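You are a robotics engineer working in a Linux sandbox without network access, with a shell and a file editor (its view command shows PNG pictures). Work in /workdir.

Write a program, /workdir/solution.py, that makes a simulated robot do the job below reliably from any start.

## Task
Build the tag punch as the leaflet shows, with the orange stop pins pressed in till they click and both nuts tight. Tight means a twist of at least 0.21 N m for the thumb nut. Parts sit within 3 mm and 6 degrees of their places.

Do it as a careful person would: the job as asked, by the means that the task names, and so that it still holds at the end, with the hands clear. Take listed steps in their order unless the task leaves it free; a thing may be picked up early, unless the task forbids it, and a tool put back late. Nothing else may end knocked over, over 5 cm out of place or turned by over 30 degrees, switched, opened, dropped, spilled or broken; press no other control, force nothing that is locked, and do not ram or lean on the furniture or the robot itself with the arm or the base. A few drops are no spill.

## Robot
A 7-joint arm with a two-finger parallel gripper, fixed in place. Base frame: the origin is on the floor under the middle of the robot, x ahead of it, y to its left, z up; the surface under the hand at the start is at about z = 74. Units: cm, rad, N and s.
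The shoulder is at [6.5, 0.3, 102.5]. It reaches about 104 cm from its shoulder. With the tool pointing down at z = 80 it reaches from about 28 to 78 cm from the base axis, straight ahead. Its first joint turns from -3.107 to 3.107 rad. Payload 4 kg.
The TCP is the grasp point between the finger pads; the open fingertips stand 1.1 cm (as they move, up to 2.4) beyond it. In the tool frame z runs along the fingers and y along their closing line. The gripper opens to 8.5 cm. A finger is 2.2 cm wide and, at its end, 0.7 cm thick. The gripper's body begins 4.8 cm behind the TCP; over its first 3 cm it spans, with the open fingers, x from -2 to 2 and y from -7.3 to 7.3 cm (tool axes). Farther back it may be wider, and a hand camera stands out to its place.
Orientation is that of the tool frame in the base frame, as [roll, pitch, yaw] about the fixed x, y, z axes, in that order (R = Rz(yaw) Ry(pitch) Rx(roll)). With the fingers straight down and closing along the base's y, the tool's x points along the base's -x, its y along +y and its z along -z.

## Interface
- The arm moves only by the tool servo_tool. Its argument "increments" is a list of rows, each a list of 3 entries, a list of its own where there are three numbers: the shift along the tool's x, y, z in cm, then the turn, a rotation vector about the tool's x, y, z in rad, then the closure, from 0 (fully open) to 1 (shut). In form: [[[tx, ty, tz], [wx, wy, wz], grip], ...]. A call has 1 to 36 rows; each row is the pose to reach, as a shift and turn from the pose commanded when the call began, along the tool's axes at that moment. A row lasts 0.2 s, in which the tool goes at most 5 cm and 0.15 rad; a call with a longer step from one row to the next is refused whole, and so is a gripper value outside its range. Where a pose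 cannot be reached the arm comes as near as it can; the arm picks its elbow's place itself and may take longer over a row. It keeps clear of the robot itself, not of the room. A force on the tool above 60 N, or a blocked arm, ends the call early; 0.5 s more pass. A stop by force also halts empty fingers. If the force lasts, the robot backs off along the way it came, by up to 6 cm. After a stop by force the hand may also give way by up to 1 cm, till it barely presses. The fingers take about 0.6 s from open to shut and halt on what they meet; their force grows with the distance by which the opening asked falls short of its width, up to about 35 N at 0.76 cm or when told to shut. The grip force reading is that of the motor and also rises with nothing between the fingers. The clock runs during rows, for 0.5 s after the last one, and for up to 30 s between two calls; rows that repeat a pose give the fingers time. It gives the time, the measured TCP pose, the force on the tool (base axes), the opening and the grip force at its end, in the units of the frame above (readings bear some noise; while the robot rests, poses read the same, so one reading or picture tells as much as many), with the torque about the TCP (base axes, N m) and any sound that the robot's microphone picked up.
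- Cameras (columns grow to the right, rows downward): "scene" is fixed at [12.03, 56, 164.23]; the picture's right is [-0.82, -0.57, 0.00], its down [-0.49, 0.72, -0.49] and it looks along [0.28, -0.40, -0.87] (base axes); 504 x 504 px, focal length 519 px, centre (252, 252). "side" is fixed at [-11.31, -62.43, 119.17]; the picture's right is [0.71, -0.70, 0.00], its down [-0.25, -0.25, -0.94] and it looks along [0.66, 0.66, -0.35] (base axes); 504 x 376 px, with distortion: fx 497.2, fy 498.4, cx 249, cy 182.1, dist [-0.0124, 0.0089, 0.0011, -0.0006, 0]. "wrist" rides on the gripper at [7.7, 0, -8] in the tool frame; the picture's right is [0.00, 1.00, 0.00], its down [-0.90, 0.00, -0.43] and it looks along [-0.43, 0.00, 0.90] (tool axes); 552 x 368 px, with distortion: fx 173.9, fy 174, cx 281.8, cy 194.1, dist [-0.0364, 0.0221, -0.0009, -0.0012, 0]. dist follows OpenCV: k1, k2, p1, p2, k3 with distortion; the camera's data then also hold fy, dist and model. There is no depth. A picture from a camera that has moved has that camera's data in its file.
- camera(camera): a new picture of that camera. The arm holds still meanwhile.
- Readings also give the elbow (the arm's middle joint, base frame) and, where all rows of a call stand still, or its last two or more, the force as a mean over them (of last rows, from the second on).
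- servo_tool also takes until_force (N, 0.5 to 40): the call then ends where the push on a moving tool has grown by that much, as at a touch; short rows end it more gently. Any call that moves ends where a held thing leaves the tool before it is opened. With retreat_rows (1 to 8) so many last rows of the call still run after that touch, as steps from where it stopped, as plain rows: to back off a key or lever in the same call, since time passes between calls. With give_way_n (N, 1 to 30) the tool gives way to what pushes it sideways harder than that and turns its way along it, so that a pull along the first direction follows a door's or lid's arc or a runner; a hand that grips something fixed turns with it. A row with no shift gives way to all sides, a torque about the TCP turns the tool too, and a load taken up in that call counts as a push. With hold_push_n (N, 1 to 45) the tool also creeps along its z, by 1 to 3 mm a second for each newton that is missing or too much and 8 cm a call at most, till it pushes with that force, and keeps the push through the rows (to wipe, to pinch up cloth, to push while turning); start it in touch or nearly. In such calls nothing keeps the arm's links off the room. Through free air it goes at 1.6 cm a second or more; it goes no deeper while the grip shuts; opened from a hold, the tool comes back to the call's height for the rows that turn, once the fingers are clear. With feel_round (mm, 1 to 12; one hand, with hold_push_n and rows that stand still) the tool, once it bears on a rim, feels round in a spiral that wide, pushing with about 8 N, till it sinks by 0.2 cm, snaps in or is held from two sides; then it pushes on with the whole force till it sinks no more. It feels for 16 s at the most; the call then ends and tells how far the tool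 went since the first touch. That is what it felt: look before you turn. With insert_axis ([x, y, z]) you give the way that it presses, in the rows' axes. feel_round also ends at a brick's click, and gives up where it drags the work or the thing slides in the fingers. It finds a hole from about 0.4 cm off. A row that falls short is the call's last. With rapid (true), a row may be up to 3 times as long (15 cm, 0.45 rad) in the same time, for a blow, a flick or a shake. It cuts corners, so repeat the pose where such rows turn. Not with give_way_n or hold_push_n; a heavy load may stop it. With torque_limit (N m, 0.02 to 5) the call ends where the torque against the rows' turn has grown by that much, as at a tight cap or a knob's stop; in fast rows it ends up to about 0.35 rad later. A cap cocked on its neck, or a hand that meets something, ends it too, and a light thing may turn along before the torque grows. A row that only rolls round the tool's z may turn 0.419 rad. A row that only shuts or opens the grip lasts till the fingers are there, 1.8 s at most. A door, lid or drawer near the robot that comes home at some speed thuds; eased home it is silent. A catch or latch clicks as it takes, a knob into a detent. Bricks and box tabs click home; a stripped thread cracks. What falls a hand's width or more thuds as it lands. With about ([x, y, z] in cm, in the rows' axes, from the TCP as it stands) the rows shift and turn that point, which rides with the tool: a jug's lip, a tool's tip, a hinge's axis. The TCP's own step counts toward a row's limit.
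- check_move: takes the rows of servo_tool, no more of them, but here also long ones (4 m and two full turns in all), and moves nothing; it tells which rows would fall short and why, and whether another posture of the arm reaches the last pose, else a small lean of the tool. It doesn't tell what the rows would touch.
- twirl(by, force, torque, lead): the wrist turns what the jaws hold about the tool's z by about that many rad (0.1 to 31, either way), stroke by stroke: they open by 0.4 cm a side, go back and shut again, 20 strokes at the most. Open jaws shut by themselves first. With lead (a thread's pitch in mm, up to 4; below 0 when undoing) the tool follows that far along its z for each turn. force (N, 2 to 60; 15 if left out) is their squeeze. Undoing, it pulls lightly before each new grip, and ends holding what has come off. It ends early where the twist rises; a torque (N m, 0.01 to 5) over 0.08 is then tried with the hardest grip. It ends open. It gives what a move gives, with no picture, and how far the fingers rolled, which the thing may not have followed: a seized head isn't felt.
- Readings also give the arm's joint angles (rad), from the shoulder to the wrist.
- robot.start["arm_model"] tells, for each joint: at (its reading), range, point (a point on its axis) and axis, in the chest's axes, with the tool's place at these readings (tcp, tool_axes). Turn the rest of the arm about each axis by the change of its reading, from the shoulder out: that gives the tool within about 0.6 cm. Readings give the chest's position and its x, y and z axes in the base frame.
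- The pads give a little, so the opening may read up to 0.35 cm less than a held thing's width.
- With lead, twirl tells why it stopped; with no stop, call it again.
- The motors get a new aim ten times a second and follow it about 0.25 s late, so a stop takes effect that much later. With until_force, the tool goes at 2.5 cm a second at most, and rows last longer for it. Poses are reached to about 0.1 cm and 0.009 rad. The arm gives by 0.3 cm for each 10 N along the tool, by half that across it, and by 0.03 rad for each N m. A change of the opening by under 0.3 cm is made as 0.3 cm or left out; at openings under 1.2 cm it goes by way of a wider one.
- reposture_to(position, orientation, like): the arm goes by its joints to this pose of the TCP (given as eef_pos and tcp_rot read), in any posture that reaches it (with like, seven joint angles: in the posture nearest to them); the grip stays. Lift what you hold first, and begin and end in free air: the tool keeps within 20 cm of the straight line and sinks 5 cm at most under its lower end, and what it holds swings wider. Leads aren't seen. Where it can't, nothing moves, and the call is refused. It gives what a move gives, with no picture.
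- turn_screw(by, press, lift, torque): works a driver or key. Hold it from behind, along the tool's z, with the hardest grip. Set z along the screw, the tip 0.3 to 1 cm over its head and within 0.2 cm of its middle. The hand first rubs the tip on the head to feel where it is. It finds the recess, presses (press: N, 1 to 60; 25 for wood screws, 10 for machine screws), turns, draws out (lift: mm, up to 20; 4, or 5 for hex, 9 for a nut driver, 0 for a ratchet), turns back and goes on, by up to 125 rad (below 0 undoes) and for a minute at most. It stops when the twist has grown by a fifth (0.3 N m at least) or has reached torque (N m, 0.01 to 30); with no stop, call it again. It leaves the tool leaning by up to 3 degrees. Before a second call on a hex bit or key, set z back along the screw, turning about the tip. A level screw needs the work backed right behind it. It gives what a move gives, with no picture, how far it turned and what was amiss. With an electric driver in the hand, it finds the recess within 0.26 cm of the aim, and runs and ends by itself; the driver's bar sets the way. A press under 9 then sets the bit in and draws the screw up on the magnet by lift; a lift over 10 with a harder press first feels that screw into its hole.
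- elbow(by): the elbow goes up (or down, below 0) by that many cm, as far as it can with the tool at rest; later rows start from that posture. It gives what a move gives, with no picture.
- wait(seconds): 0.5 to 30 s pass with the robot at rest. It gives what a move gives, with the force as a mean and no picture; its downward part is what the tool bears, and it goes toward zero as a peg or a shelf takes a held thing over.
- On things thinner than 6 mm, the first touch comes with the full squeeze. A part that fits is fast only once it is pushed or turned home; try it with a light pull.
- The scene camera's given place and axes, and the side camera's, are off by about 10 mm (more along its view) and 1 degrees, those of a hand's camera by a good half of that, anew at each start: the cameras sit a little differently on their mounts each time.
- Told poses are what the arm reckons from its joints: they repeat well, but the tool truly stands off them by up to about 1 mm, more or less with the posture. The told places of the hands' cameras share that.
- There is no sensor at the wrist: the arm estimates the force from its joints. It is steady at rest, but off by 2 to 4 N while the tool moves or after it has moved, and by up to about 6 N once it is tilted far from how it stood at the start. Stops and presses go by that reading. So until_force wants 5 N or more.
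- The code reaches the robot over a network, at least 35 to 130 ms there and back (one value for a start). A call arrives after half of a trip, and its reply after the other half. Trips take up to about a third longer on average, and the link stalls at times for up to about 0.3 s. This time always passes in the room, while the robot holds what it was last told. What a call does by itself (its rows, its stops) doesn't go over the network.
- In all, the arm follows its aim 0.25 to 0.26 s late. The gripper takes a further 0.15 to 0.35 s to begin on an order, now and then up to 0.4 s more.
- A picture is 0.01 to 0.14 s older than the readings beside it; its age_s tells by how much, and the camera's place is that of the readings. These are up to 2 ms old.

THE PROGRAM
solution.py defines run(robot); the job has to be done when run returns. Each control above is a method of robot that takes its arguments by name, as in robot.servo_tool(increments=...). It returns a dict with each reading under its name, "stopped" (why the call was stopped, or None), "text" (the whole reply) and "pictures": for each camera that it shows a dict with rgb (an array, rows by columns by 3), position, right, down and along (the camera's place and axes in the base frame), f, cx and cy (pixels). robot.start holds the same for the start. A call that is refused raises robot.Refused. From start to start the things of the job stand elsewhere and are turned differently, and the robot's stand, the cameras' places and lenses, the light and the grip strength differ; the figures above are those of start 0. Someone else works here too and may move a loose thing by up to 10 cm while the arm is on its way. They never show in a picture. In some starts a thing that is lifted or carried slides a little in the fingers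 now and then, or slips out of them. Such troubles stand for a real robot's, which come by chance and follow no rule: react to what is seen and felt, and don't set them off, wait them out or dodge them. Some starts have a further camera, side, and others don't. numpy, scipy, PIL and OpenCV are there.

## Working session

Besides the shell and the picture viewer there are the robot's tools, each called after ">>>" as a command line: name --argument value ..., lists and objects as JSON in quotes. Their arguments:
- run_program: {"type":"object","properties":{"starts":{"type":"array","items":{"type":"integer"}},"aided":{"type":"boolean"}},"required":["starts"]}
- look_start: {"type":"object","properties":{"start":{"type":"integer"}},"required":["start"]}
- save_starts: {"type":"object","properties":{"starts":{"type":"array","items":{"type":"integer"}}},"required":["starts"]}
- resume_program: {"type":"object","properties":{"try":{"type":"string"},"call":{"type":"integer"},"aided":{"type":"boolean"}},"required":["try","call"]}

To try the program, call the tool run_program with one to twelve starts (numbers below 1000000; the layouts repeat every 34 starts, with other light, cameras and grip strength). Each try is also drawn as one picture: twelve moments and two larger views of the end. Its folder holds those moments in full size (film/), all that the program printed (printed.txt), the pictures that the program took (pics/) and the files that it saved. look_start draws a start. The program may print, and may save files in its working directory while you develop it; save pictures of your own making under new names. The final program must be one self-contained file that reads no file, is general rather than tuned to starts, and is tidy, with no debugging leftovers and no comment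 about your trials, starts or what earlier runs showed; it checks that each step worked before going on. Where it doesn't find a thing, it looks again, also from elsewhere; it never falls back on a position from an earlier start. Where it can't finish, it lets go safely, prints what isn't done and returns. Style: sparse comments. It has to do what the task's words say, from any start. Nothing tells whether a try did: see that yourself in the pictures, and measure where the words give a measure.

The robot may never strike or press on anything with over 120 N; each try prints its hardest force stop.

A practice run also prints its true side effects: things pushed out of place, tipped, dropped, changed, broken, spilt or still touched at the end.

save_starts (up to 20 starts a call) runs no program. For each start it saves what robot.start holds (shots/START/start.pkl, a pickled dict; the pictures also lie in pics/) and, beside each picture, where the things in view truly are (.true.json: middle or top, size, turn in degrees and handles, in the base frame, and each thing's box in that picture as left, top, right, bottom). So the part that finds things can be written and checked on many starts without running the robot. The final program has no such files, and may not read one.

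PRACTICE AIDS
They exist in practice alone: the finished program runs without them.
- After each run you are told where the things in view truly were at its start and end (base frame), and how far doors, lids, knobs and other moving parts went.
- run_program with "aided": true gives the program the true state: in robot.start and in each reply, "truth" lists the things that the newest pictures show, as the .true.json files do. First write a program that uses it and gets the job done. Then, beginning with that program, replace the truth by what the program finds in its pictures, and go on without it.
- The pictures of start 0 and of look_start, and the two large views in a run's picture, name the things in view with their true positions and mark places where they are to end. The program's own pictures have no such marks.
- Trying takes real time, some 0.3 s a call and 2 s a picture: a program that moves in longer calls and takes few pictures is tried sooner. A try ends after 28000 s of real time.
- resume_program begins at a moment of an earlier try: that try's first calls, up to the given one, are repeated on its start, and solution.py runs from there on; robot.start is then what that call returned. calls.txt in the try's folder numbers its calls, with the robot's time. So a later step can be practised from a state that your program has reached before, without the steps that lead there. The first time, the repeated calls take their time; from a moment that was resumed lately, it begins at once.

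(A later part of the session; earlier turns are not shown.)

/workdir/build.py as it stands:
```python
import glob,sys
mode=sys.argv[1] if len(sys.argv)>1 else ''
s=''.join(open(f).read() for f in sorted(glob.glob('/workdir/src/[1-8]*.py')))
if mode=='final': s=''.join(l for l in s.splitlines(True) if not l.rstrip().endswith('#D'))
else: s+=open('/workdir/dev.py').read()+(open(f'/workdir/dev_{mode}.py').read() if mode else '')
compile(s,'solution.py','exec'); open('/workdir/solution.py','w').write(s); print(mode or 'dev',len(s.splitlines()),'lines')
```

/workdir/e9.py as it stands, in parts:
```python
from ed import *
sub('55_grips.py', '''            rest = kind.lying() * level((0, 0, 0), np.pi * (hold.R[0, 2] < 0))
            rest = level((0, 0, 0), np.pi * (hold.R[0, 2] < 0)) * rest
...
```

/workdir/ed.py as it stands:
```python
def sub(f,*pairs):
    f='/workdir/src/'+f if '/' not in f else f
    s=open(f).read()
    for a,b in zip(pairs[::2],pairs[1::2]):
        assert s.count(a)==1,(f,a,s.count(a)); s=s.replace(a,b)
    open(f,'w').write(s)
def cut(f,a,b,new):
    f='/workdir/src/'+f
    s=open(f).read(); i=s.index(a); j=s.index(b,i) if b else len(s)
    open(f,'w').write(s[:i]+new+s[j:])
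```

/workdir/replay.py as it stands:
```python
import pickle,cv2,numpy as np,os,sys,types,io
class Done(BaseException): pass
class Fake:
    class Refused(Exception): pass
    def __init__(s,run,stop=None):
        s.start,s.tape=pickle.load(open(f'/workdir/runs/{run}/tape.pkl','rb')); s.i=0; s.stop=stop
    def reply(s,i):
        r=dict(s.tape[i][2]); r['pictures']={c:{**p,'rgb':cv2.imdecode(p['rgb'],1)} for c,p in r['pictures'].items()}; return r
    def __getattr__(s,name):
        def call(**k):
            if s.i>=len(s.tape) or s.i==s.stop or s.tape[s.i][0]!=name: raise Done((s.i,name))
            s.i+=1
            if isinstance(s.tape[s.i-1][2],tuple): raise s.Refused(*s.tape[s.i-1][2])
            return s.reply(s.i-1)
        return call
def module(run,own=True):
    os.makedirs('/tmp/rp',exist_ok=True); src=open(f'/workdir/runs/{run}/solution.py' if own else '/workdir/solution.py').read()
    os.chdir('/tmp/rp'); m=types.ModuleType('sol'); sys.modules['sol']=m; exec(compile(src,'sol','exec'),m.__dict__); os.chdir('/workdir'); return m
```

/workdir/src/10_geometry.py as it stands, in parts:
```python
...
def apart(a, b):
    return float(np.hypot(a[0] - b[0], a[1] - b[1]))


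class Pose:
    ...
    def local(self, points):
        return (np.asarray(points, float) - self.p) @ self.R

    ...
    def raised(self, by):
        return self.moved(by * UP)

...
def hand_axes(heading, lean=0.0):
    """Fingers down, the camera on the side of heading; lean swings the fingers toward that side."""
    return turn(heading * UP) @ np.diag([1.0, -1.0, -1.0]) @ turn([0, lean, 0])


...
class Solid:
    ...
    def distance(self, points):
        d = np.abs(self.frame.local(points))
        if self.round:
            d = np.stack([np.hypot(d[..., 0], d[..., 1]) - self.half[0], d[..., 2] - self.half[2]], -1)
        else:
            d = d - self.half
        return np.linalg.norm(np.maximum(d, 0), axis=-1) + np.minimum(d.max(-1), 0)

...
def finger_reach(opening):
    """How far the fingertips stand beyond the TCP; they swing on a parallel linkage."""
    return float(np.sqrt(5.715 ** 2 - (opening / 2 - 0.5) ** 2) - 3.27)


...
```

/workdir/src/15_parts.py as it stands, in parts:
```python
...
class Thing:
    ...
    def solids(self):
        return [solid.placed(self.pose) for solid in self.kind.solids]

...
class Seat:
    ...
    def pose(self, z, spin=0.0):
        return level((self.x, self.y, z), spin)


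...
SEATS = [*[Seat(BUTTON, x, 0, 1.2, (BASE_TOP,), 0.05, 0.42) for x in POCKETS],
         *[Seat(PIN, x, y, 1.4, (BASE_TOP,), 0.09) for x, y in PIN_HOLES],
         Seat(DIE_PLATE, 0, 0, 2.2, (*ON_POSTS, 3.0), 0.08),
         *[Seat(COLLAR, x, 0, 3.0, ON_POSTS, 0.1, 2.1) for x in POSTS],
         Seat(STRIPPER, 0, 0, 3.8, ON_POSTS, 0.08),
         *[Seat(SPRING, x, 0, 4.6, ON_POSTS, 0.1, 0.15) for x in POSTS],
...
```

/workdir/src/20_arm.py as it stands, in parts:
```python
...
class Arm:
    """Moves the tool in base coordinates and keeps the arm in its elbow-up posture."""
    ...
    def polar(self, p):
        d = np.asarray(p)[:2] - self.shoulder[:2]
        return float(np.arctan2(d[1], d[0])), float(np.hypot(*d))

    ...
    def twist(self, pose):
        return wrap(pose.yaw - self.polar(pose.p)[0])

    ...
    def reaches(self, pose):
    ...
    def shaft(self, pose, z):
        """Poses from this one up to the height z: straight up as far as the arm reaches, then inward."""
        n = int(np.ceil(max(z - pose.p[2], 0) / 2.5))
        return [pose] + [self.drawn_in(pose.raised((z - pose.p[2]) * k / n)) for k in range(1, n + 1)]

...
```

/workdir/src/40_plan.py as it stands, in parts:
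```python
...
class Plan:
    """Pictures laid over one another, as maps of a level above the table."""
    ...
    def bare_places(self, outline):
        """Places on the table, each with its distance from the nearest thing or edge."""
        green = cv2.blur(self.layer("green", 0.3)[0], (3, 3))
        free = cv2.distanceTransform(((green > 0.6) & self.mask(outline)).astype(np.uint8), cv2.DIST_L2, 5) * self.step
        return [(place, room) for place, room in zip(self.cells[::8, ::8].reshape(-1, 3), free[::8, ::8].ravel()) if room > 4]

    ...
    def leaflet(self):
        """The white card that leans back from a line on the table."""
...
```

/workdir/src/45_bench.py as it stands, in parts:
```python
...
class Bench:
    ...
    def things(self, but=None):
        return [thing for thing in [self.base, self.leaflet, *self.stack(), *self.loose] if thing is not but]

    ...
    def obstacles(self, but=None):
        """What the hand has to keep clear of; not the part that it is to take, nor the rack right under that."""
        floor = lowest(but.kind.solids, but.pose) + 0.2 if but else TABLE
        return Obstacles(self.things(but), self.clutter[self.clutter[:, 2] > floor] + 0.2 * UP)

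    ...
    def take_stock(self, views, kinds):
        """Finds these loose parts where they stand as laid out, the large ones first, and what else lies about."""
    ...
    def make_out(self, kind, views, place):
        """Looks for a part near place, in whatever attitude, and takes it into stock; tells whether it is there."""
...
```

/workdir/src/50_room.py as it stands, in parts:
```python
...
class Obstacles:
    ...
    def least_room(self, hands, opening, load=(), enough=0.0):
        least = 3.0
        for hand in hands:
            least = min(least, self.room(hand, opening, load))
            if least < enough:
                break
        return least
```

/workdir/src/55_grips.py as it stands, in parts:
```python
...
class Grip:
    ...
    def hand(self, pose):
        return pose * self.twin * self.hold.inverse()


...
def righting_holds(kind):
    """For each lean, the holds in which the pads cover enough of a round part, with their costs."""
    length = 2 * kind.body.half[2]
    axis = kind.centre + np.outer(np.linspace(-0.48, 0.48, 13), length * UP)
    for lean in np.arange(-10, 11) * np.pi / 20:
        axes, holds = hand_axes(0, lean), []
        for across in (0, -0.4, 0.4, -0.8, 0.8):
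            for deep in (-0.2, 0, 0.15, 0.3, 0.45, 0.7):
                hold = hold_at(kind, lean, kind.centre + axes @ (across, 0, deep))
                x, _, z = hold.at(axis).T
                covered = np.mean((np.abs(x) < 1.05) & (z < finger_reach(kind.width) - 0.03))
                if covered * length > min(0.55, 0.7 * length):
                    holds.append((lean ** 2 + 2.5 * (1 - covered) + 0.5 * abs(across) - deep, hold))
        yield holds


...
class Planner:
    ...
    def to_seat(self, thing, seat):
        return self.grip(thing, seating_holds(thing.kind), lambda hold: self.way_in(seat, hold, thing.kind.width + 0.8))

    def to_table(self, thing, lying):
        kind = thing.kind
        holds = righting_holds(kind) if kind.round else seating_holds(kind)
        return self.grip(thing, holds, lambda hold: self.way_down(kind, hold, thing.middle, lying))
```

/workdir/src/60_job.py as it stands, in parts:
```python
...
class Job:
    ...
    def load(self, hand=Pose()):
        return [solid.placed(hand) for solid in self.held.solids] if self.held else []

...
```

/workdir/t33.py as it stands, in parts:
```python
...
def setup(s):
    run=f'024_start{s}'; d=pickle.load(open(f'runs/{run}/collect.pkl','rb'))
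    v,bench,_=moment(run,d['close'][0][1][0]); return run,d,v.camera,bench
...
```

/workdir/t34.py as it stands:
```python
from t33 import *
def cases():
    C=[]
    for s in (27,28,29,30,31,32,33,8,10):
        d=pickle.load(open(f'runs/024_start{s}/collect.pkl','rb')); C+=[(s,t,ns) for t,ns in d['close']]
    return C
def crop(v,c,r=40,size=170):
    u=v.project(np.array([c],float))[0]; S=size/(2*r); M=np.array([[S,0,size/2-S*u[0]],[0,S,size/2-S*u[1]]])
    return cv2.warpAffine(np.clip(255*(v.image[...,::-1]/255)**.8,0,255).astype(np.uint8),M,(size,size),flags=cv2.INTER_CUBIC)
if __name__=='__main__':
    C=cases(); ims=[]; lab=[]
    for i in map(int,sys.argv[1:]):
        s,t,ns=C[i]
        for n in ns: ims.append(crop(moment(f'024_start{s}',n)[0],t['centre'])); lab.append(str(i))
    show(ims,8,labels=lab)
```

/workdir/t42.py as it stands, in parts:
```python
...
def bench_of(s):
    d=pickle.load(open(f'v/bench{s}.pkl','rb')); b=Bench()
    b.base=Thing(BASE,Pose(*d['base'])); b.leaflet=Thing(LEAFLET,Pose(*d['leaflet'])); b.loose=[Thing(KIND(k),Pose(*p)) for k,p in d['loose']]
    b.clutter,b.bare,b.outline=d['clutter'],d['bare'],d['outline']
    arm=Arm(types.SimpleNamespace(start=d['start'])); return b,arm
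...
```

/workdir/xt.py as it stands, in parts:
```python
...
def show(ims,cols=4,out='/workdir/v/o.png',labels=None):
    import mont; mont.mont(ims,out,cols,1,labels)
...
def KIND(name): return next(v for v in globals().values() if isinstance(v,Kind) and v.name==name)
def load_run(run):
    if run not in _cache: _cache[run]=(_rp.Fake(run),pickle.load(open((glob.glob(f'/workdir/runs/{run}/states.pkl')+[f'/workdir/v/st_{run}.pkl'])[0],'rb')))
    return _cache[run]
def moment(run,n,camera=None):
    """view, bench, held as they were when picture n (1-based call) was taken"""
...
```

```bash
cd /workdir && cat > t45.py <<'EOF'
from t34 import *
import xt
C=cases(); ims=[]
for i in map(int,sys.argv[1:]):
    s,t,ns=C[i]; run,d,cam,bench=setup(s); xt._tape=[]; xt.note=lambda *a,**k:None
    f,_=load_run(run); arm=Arm(f)
    kind=KIND(t['name']); c=np.array(t['centre']); views=[moment(run,n,cam)[0] for n in ns]
    sv=[moment(run,n,cam)[0] for n in d['second']]
    plan=Plan(sv,(35,10),85,.5,bench.leaflet.solids); bench.bare=plan.bare_places(bench.outline)
    rest=[x.kind for x in SEATS[len(bench.fitted):]]; bench.take_stock(sv,rest)
    bench.loose=[x for x in bench.loose if not(x.kind is kind and apart(x.middle,c)<3)]
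    bench.make_out(kind,views,c); th=bench.loose[-1]
    B=bench.base.pose
    print(i,'in base frame',B.local(th.middle).round(1),'axis',(th.pose.R[:,2]@B.R).round(2),'near:',[(x.kind.name,round(float(x.solids[0].distance(th.middle)),1)) for x in bench.things(th) if x.solids[0].distance(th.middle)<5])
    ims+=[crop(v,c,70,200) for v in views]
show(ims,8)
EOF
python3 t45.py 11 25 43 44 5 12 20 35
```

```text
11 in base frame [-21.   -0.2   0.6] axis [-0.22 -0.97  0.1 ] near: [('leaflet', 0.6)]
25 in base frame [10.8  1.9  0.6] axis [-0.79  0.6   0.1 ] near: [('base', 0.8), ('pin block', 3.8)]
43 in base frame [12.2 -7.3  0.6] axis [ 0.28 -0.96  0.1 ] near: [('base', 3.9)]
44 in base frame [24.1 -9.2  0.6] axis [0.01 1.   0.1 ] near: [('pin block', 1.8)]
5 in base frame [-3.1 -9.2  0.7] axis [-0. -0.  1.] near: []
12 in base frame [13.2 -9.1  0.7] axis [0. 0. 1.] near: []
20 in base frame [  7.  -11.8   0.8] axis [-0. -0.  1.] near: []
35 in base frame [ 2.5 15.9  0.7] axis [-0.  0.  1.] near: []
```

View /workdir/v/o.png

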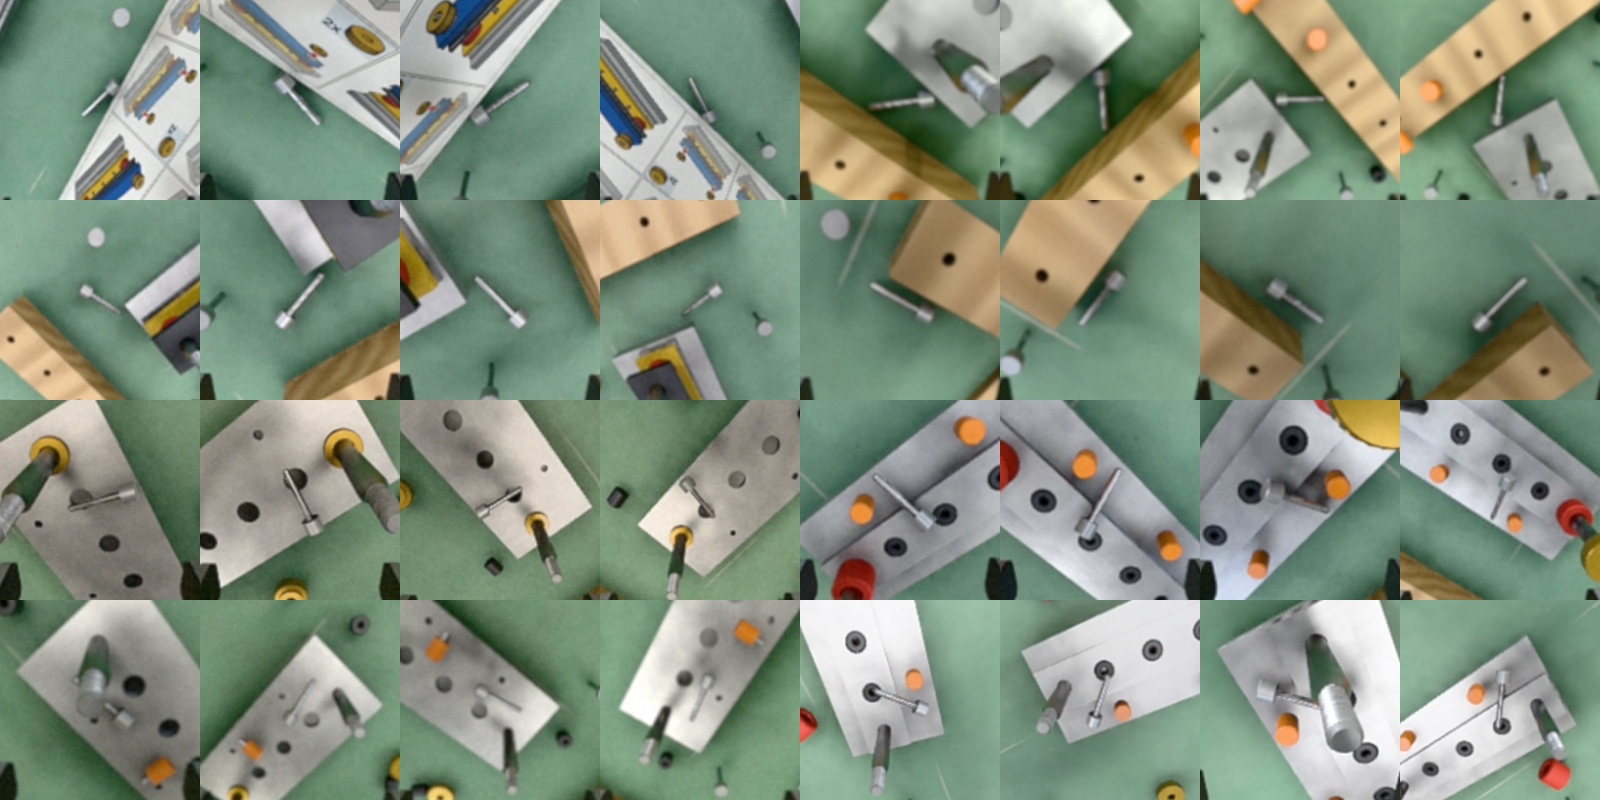

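```bash
cd /workdir && cat > t46.py <<'EOF'
from t34 import *
import xt
C=cases(); out={}
for i in (11,25,43,44,41,45):
    s,t,ns=C[i]; run,d,cam,bench=setup(s); xt._tape=[]; xt.note=lambda *a,**k:None
    f,_=load_run(run); arm=Arm(f)
    kind=KIND(t['name']); c=np.array(t['centre']); views=[moment(run,n,cam)[0] for n in ns]
    sv=[moment(run,n,cam)[0] for n in d['second']]
    rest=[x.kind for x in SEATS[len(bench.fitted):]]; bench.take_stock(sv,rest)
    bench.loose=[x for x in bench.loose if not(x.kind is kind and apart(x.middle,c)<3)]
    bench.make_out(kind,views,c); b=bench
    P=lambda p:(p.p,p.R)
    pickle.dump(dict(base=P(b.base.pose),leaflet=P(b.leaflet.pose),fitted=len(b.fitted),loose=[(t.kind.name,P(t.pose)) for t in b.loose],clutter=b.clutter,bare=b.bare,outline=b.outline,start={k:v for k,v in f.start.items() if k!='pictures'}),open(f'v/benchp{i}.pkl','wb'))
EOF
python3 t46.py; cat > t47.py <<'EOF'
from t42 import *
for i in (11,25,43,44,41,45):
    b,arm=bench_of(f'p{i}'); n=pickle.load(open(f'v/benchp{i}.pkl','rb'))['fitted']; b.fitted=[Thing(s.kind,s.pose(s.z)) for s in SEATS[:n]]
    th=b.loose[-1]; pl=Planner(arm,b); ob=b.obstacles(th)
    print(i,'polar',np.round(arm.polar(th.middle),2),'fitted',n,[x.kind.name for x in b.loose if apart(x.middle,th.middle)<9])
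    yaw=np.arctan2(th.pose.R[1,2],th.pose.R[0,2])
    for h in (yaw,yaw+np.pi):
        row=''
        for lean in (-.9,-.6,-.3,0,.3,.6,.9):
            ax=hand_axes(h,lean); hand=Pose(th.middle+(0,0,-.3+1.1*abs(np.sin(lean)))-finger_reach(1.24)*ax[:,2],ax)
            row+=' %5.2f%s'%(ob.least_room(arm.shaft(hand,92),1.94,enough=-9),' ' if arm.reaches(hand) and arm.reaches(hand.raised(4)) else '!')
        print('   twist %.2f'%arm.twist(hand),row)
    print('  ',[bool(x) for x in (pl.to_seat(th,SEATS[12]),pl.to_table(th,False),pl.to_table(th,True))])
EOF
python3 t47.py
```

```text
11 polar [ 0.77 67.54] fitted 6 ['hole punch', 'hole punch']
   twist 1.35  -2.27! -2.13! -1.84  -1.16  -0.88  -0.59  -0.86 
   twist -1.85  -0.86  -0.59  -0.88  -1.16  -1.84  -2.13! -2.27!
   [False, False, False]
25 polar [ 0.78 58.24] fitted 0 ['pin block', 'stop pin', 'hole punch']
   twist 0.82  -1.47! -0.75! -1.22  -1.53  -0.63  -0.63  -0.94 
   twist -2.36  -0.94! -0.63! -0.63  -1.53  -1.22  -0.75! -1.47!
   [False, False, False]
43 polar [ 1.02 41.67] fitted 12 ['hole punch', 'hole punch']
   twist -3.10  -0.71! -0.11! -0.22! -0.14! -0.26! -1.65! -2.15!
   twist 0.05  -2.15! -1.65   0.46  -0.14  -0.22  -0.11! -0.69!
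   [False, False, False]
44 polar [ 0.64 49.15] fitted 12 ['pin block', 'hole punch', 'hole punch']
   twist 0.14  -0.87! -0.64  -0.50  -0.48  -0.48  -0.55! -0.65!
   twist -3.01  -0.70! -0.55! -0.48! -0.48! -0.50! -0.64! -0.87!
   [False, False, False]
41 polar [ 1.21 66.86] fitted 12 ['hole punch']
   twist -0.67  -2.81! -2.27! -1.56!  0.81   1.32  -0.49  -2.84 
   twist 2.50  -2.84! -1.74! -0.96!  1.34   1.16! -2.27! -2.81!
   [False, False, True]
45 polar [ 1.07 45.83] fitted 12 ['hole punch']
   twist -0.36  -1.77! -1.80  -0.11   1.34   1.33   1.27!  1.19!
   twist 2.81  -0.71!  1.27!  1.33!  1.34!  1.33!  0.01! -1.58!
   [False, True, True]
```

```bash
cd /workdir && python3 - <<'EOF'
from ed import *
sub('55_grips.py','for lean in np.arange(-10, 11) * np.pi / 20:','for lean in np.arange(-15, 16) * np.pi / 20:')
EOF
python3 t47.py | grep '\[[FT]'; time timeout 550 python3 t40.py 2>&1 | cut -c1-150
```

```text
   [False, False, False]
   [False, False, False]
   [False, False, True]
   [False, False, False]
   [False, False, True]
   [False, True, True]
1 n22 worst 0.11 die button t13 pin block 0.92/0.59 0.26/0.28 washer stand 0.78/0.44 0.42/0.33 washer 0.91/0.90 0.89/0.90 0.46/0.53
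3 n22 worst 0.15 washer t12 pin block 0.96/0.67 0.08/0.27 washer stand 0.80/0.45 0.28/0.53 washer 0.78/0.89 0.71/0.90 0.42/0.54
5 n22 worst 0.14 die button t11 pin block 0.97/0.61 0.08/0.29 washer stand 0.83/0.51 0.26/0.54 washer 0.83/0.82 0.78/0.85 0.37/0.42
7 n22 worst 0.14 rubber spring t11 pin block 0.95/0.68 0.11/0.31 washer stand 0.84/0.53 0.32/0.53 washer 0.82/0.82 0.75/0.82 0.45/0.39
8 n22 worst 0.17 punch plate t12 pin block 0.95/0.66 0.08/0.29 washer stand 0.81/0.49 0.28/0.53 washer 0.76/0.86 0.71/0.84 0.34/0.50
9 n22 worst 0.17 spacer collar t13 pin block 0.94/0.64 0.08/0.26 washer stand 0.66/0.50 0.34/0.44 washer 0.83/0.86 0.63/0.85 0.34/0.51
10 n22 worst 0.16 rubber spring t10 pin block 0.95/0.62 0.11/0.27 washer stand 0.81/0.51 0.35/0.40 washer 0.77/0.80 0.65/0.84 0.48/0.52
11 n22 worst 0.13 hole punch t12 pin block 0.98/0.64 washer stand 0.85/0.50 0.37/0.37 washer 0.86/0.81 0.76/0.82 0.44/0.41
12 n22 worst 0.18 die plate t14 pin block 0.97/0.59 0.28/0.25 washer stand 0.79/0.50 0.33/0.43 washer 0.90/0.83 0.87/0.86 0.43/0.57
14 n22 worst 0.20 spacer collar t12 pin block 0.94/0.78 washer stand 0.79/0.53 0.39/0.41 washer 0.81/0.84 0.75/0.82 0.33/0.39
15 n22 worst 0.21 spacer collar t12 pin block 0.98/0.59 washer stand 0.81/0.50 0.31/0.39 washer 0.90/0.87 0.89/0.83 0.24/0.51
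17 n22 worst 0.17 spacer collar t11 pin block 0.94/0.76 0.22/0.25 washer stand 0.80/0.54 0.28/0.31 washer 0.85/0.85 0.81/0.84 0.36/0.53
20 n21 worst 19.79 hole punch t11 pin block 0.96/0.70 0.11/0.30 washer stand 0.78/0.54 0.32/0.53 washer 0.90/0.81 0.84/0.77 0.35/0.50
21 n22 worst 0.15 washer t11 pin block 0.96/0.69 0.10/0.31 washer stand 0.79/0.49 0.29/0.51 washer 0.91/0.77 0.77/0.85 0.38/0.63
22 n22 worst 0.13 head plate t11 pin block 0.92/0.64 0.11/0.30 washer stand 0.82/0.52 0.34/0.42 washer 0.85/0.88 0.82/0.87 0.34/0.50
24 n22 worst 0.24 hole punch t11 pin block 0.93/0.63 0.29/0.25 washer stand 0.81/0.49 0.36/0.41 washer 0.71/0.85 0.72/0.83 0.26/0.48
27 n22 worst 0.15 rubber spring t12 pin block 0.94/0.74 0.25/0.26 washer stand 0.82/0.54 0.34/0.53 washer 0.88/0.84 0.87/0.83 0.38/0.45
28 n22 worst 0.13 punch plate t12 pin block 0.98/0.70 0.11/0.28 washer stand 0.80/0.51 0.28/0.54 washer 0.98/0.90 0.89/0.87 0.37/0.43
29 n22 worst 0.20 hole punch t13 pin block 0.95/0.69 0.23/0.29 washer stand 0.70/0.45 0.37/0.44 washer 0.94/0.91 0.90/0.89 0.27/0.44
30 n22 worst 0.18 die button t13 pin block 0.96/0.63 0.24/0.25 washer stand 0.78/0.50 0.31/0.53 washer 0.77/0.85 0.57/0.86 0.47/0.46
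31 n22 worst 0.13 punch plate t14 pin block 0.97/0.54 0.30/0.25 washer stand 0.77/0.47 0.34/0.39 washer 0.93/0.89 0.89/0.90 0.39/0.52
32 n22 worst 0.17 washer t15 pin block 0.96/0.74 0.07/0.29 washer stand 0.72/0.43 0.35/0.37 washer 0.86/0.91 0.78/0.90 0.37/0.44
33 n22 worst 0.31 washer t13 pin block 0.91/0.58 0.08/0.30 washer stand 0.73/0.48 0.31/0.47 washer 0.61/0.87 0.59/0.90 0.46/0.35
real	2m26.612s
user	4m39.700s
sys	0m1.156s
```

```bash
cd /workdir && time timeout 550 python3 t42.py 2>&1 | cut -c1-260
```

```text
1: t7
3: [button l0.1 x0.2 z-0.0 gap0.70 room1.82] [collar l0.1 x0.2 z-0.0 gap0.70 room1.24] [spring l0.4 x0.5 z-0.0 gap0.70 room1.61] [head l0.0 x0.0 z0.3 gap0.70 room1.14] [washer l0.1 x0.2 z0.0 gap0.70 room0.73] [washer l0.2 x0.4 z0.0 gap0.70 room0.73] [nut l0.6 
5: [washer l0.1 x0.2 z0.0 gap0.70 room0.56] [washer l0.3 x0.5 z0.0 gap0.70 room0.58] [nut l0.1 x0.2 z0.0 gap0.70 room1.45] t5
7: [pin l0.1 x0.2 z0.0 gap0.70 room0.91] [head l0.3 x0.5 z0.0 gap0.70 room1.58] [washer l0.2 x0.4 z0.0 gap0.70 room0.74] [nut l0.6 x0.5 z-0.0 gap0.70 room1.13] t6
8: [die l0.1 x0.2 z0.0 gap0.70 room1.80] [punch l0.4 x0.5 z-0.0 gap0.70 room2.66] [washer l0.1 x0.2 z0.0 gap0.70 room0.56] [washer l0.1 x0.2 z0.0 gap0.70 room0.65] t6
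9: t7
10: [die l0.1 x0.2 z0.0 gap0.70 room1.81] [stripper l0.0 x1.5 z-0.0 gap0.70 room0.71] [spring l0.5 x0.5 z0.0 gap0.70 room1.58] [punch l0.3 x0.5 z-0.0 gap0.70 room2.56] [punch l0.1 x0.2 z-0.0 gap0.70 room2.64] [head l0.1 x0.2 z0.0 gap0.70 room0.81] [washer l0.2
11: [punch l0.2 x0.4 z-0.0 gap0.70 room2.61] [washer l0.1 x0.2 z0.0 gap0.70 room0.64] [washer l0.2 x0.4 z0.0 gap0.70 room0.65] t6
12: [punch l0.1 x0.2 z0.0 gap0.70 room2.57] t6
14: t6
15: [button l-0.1 x-0.2 z-0.0 gap0.70 room1.83] t6
17: [collar l0.5 x0.5 z0.0 gap0.70 room1.18] [punch l0.1 x0.2 z0.0 gap0.70 room2.57] [washer l0.2 x0.4 z0.0 gap0.70 room0.68] [washer l0.3 x0.5 z0.3 gap0.70 room0.60] t5
20: [hole punch missing] [washer l0.1 x0.2 z0.0 gap0.70 room0.65] t6
21: [collar l0.3 x0.5 z-0.0 gap0.70 room0.60] [punch l0.2 x0.4 z-0.0 gap0.70 room2.69] [punch l0.3 x0.5 z-0.0 gap0.70 room3.00] [head l0.1 x-2.8 z0.0 gap0.70 room0.67] [washer l0.1 x0.2 z0.3 gap0.70 room0.70] [washer l0.2 x0.4 z0.0 gap0.70 room0.68] t6
22: [pin l0.1 x0.2 z0.0 gap0.70 room0.91] [nut l0.3 x0.5 z-0.0 gap0.70 room1.44] t6
24: [washer l0.1 x0.2 z0.0 gap0.70 room0.55] [washer l0.2 x0.4 z0.0 gap0.70 room0.73] [nut l0.4 x0.5 z0.0 gap0.70 room1.42] t6
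27: [nut l0.3 x0.5 z-0.0 gap0.70 room1.44] t6
28: t7
29: [button l-0.1 x-0.2 z-0.0 gap0.70 room0.70] [button l-0.1 x-0.2 z-0.0 gap0.70 room1.83] t6
30: [spring l0.1 x0.2 z-0.0 gap0.70 room1.14] [punch l0.2 x0.4 z-0.0 gap0.70 room2.56] [head l0.1 x0.2 z0.0 gap0.70 room1.60] [washer l0.1 x0.2 z0.0 gap0.70 room0.64] [washer l0.2 x0.4 z0.0 gap0.70 room0.66] [nut l0.1 x0.2 z0.0 gap0.70 room1.45] t5
31: [collar l0.1 x0.2 z-0.0 gap0.70 room1.25] t6
32: [spring l-0.1 x-0.2 z-0.0 gap0.70 room0.59] [washer l0.1 x0.2 z0.0 gap0.70 room0.69] t6
33: [punch l0.2 x0.4 z-0.0 gap0.70 room2.58] [punch l0.1 x0.2 z-0.0 gap0.70 room1.92] [washer l0.1 x0.2 z0.0 gap0.70 room0.67] [washer l0.3 x0.5 z0.0 gap0.70 room0.56] t6
real	1m10.809s
user	2m18.614s
sys	0m0.479s
```

```bash
cd /workdir && cat > dev_quick.py <<'EOF'

Job.tighten = lambda s: None
EOF
mkdir -p bak/src_025 && cp src/* bak/src_025/ && python3 build.py quick
```

```text
quick 1771 lines
```

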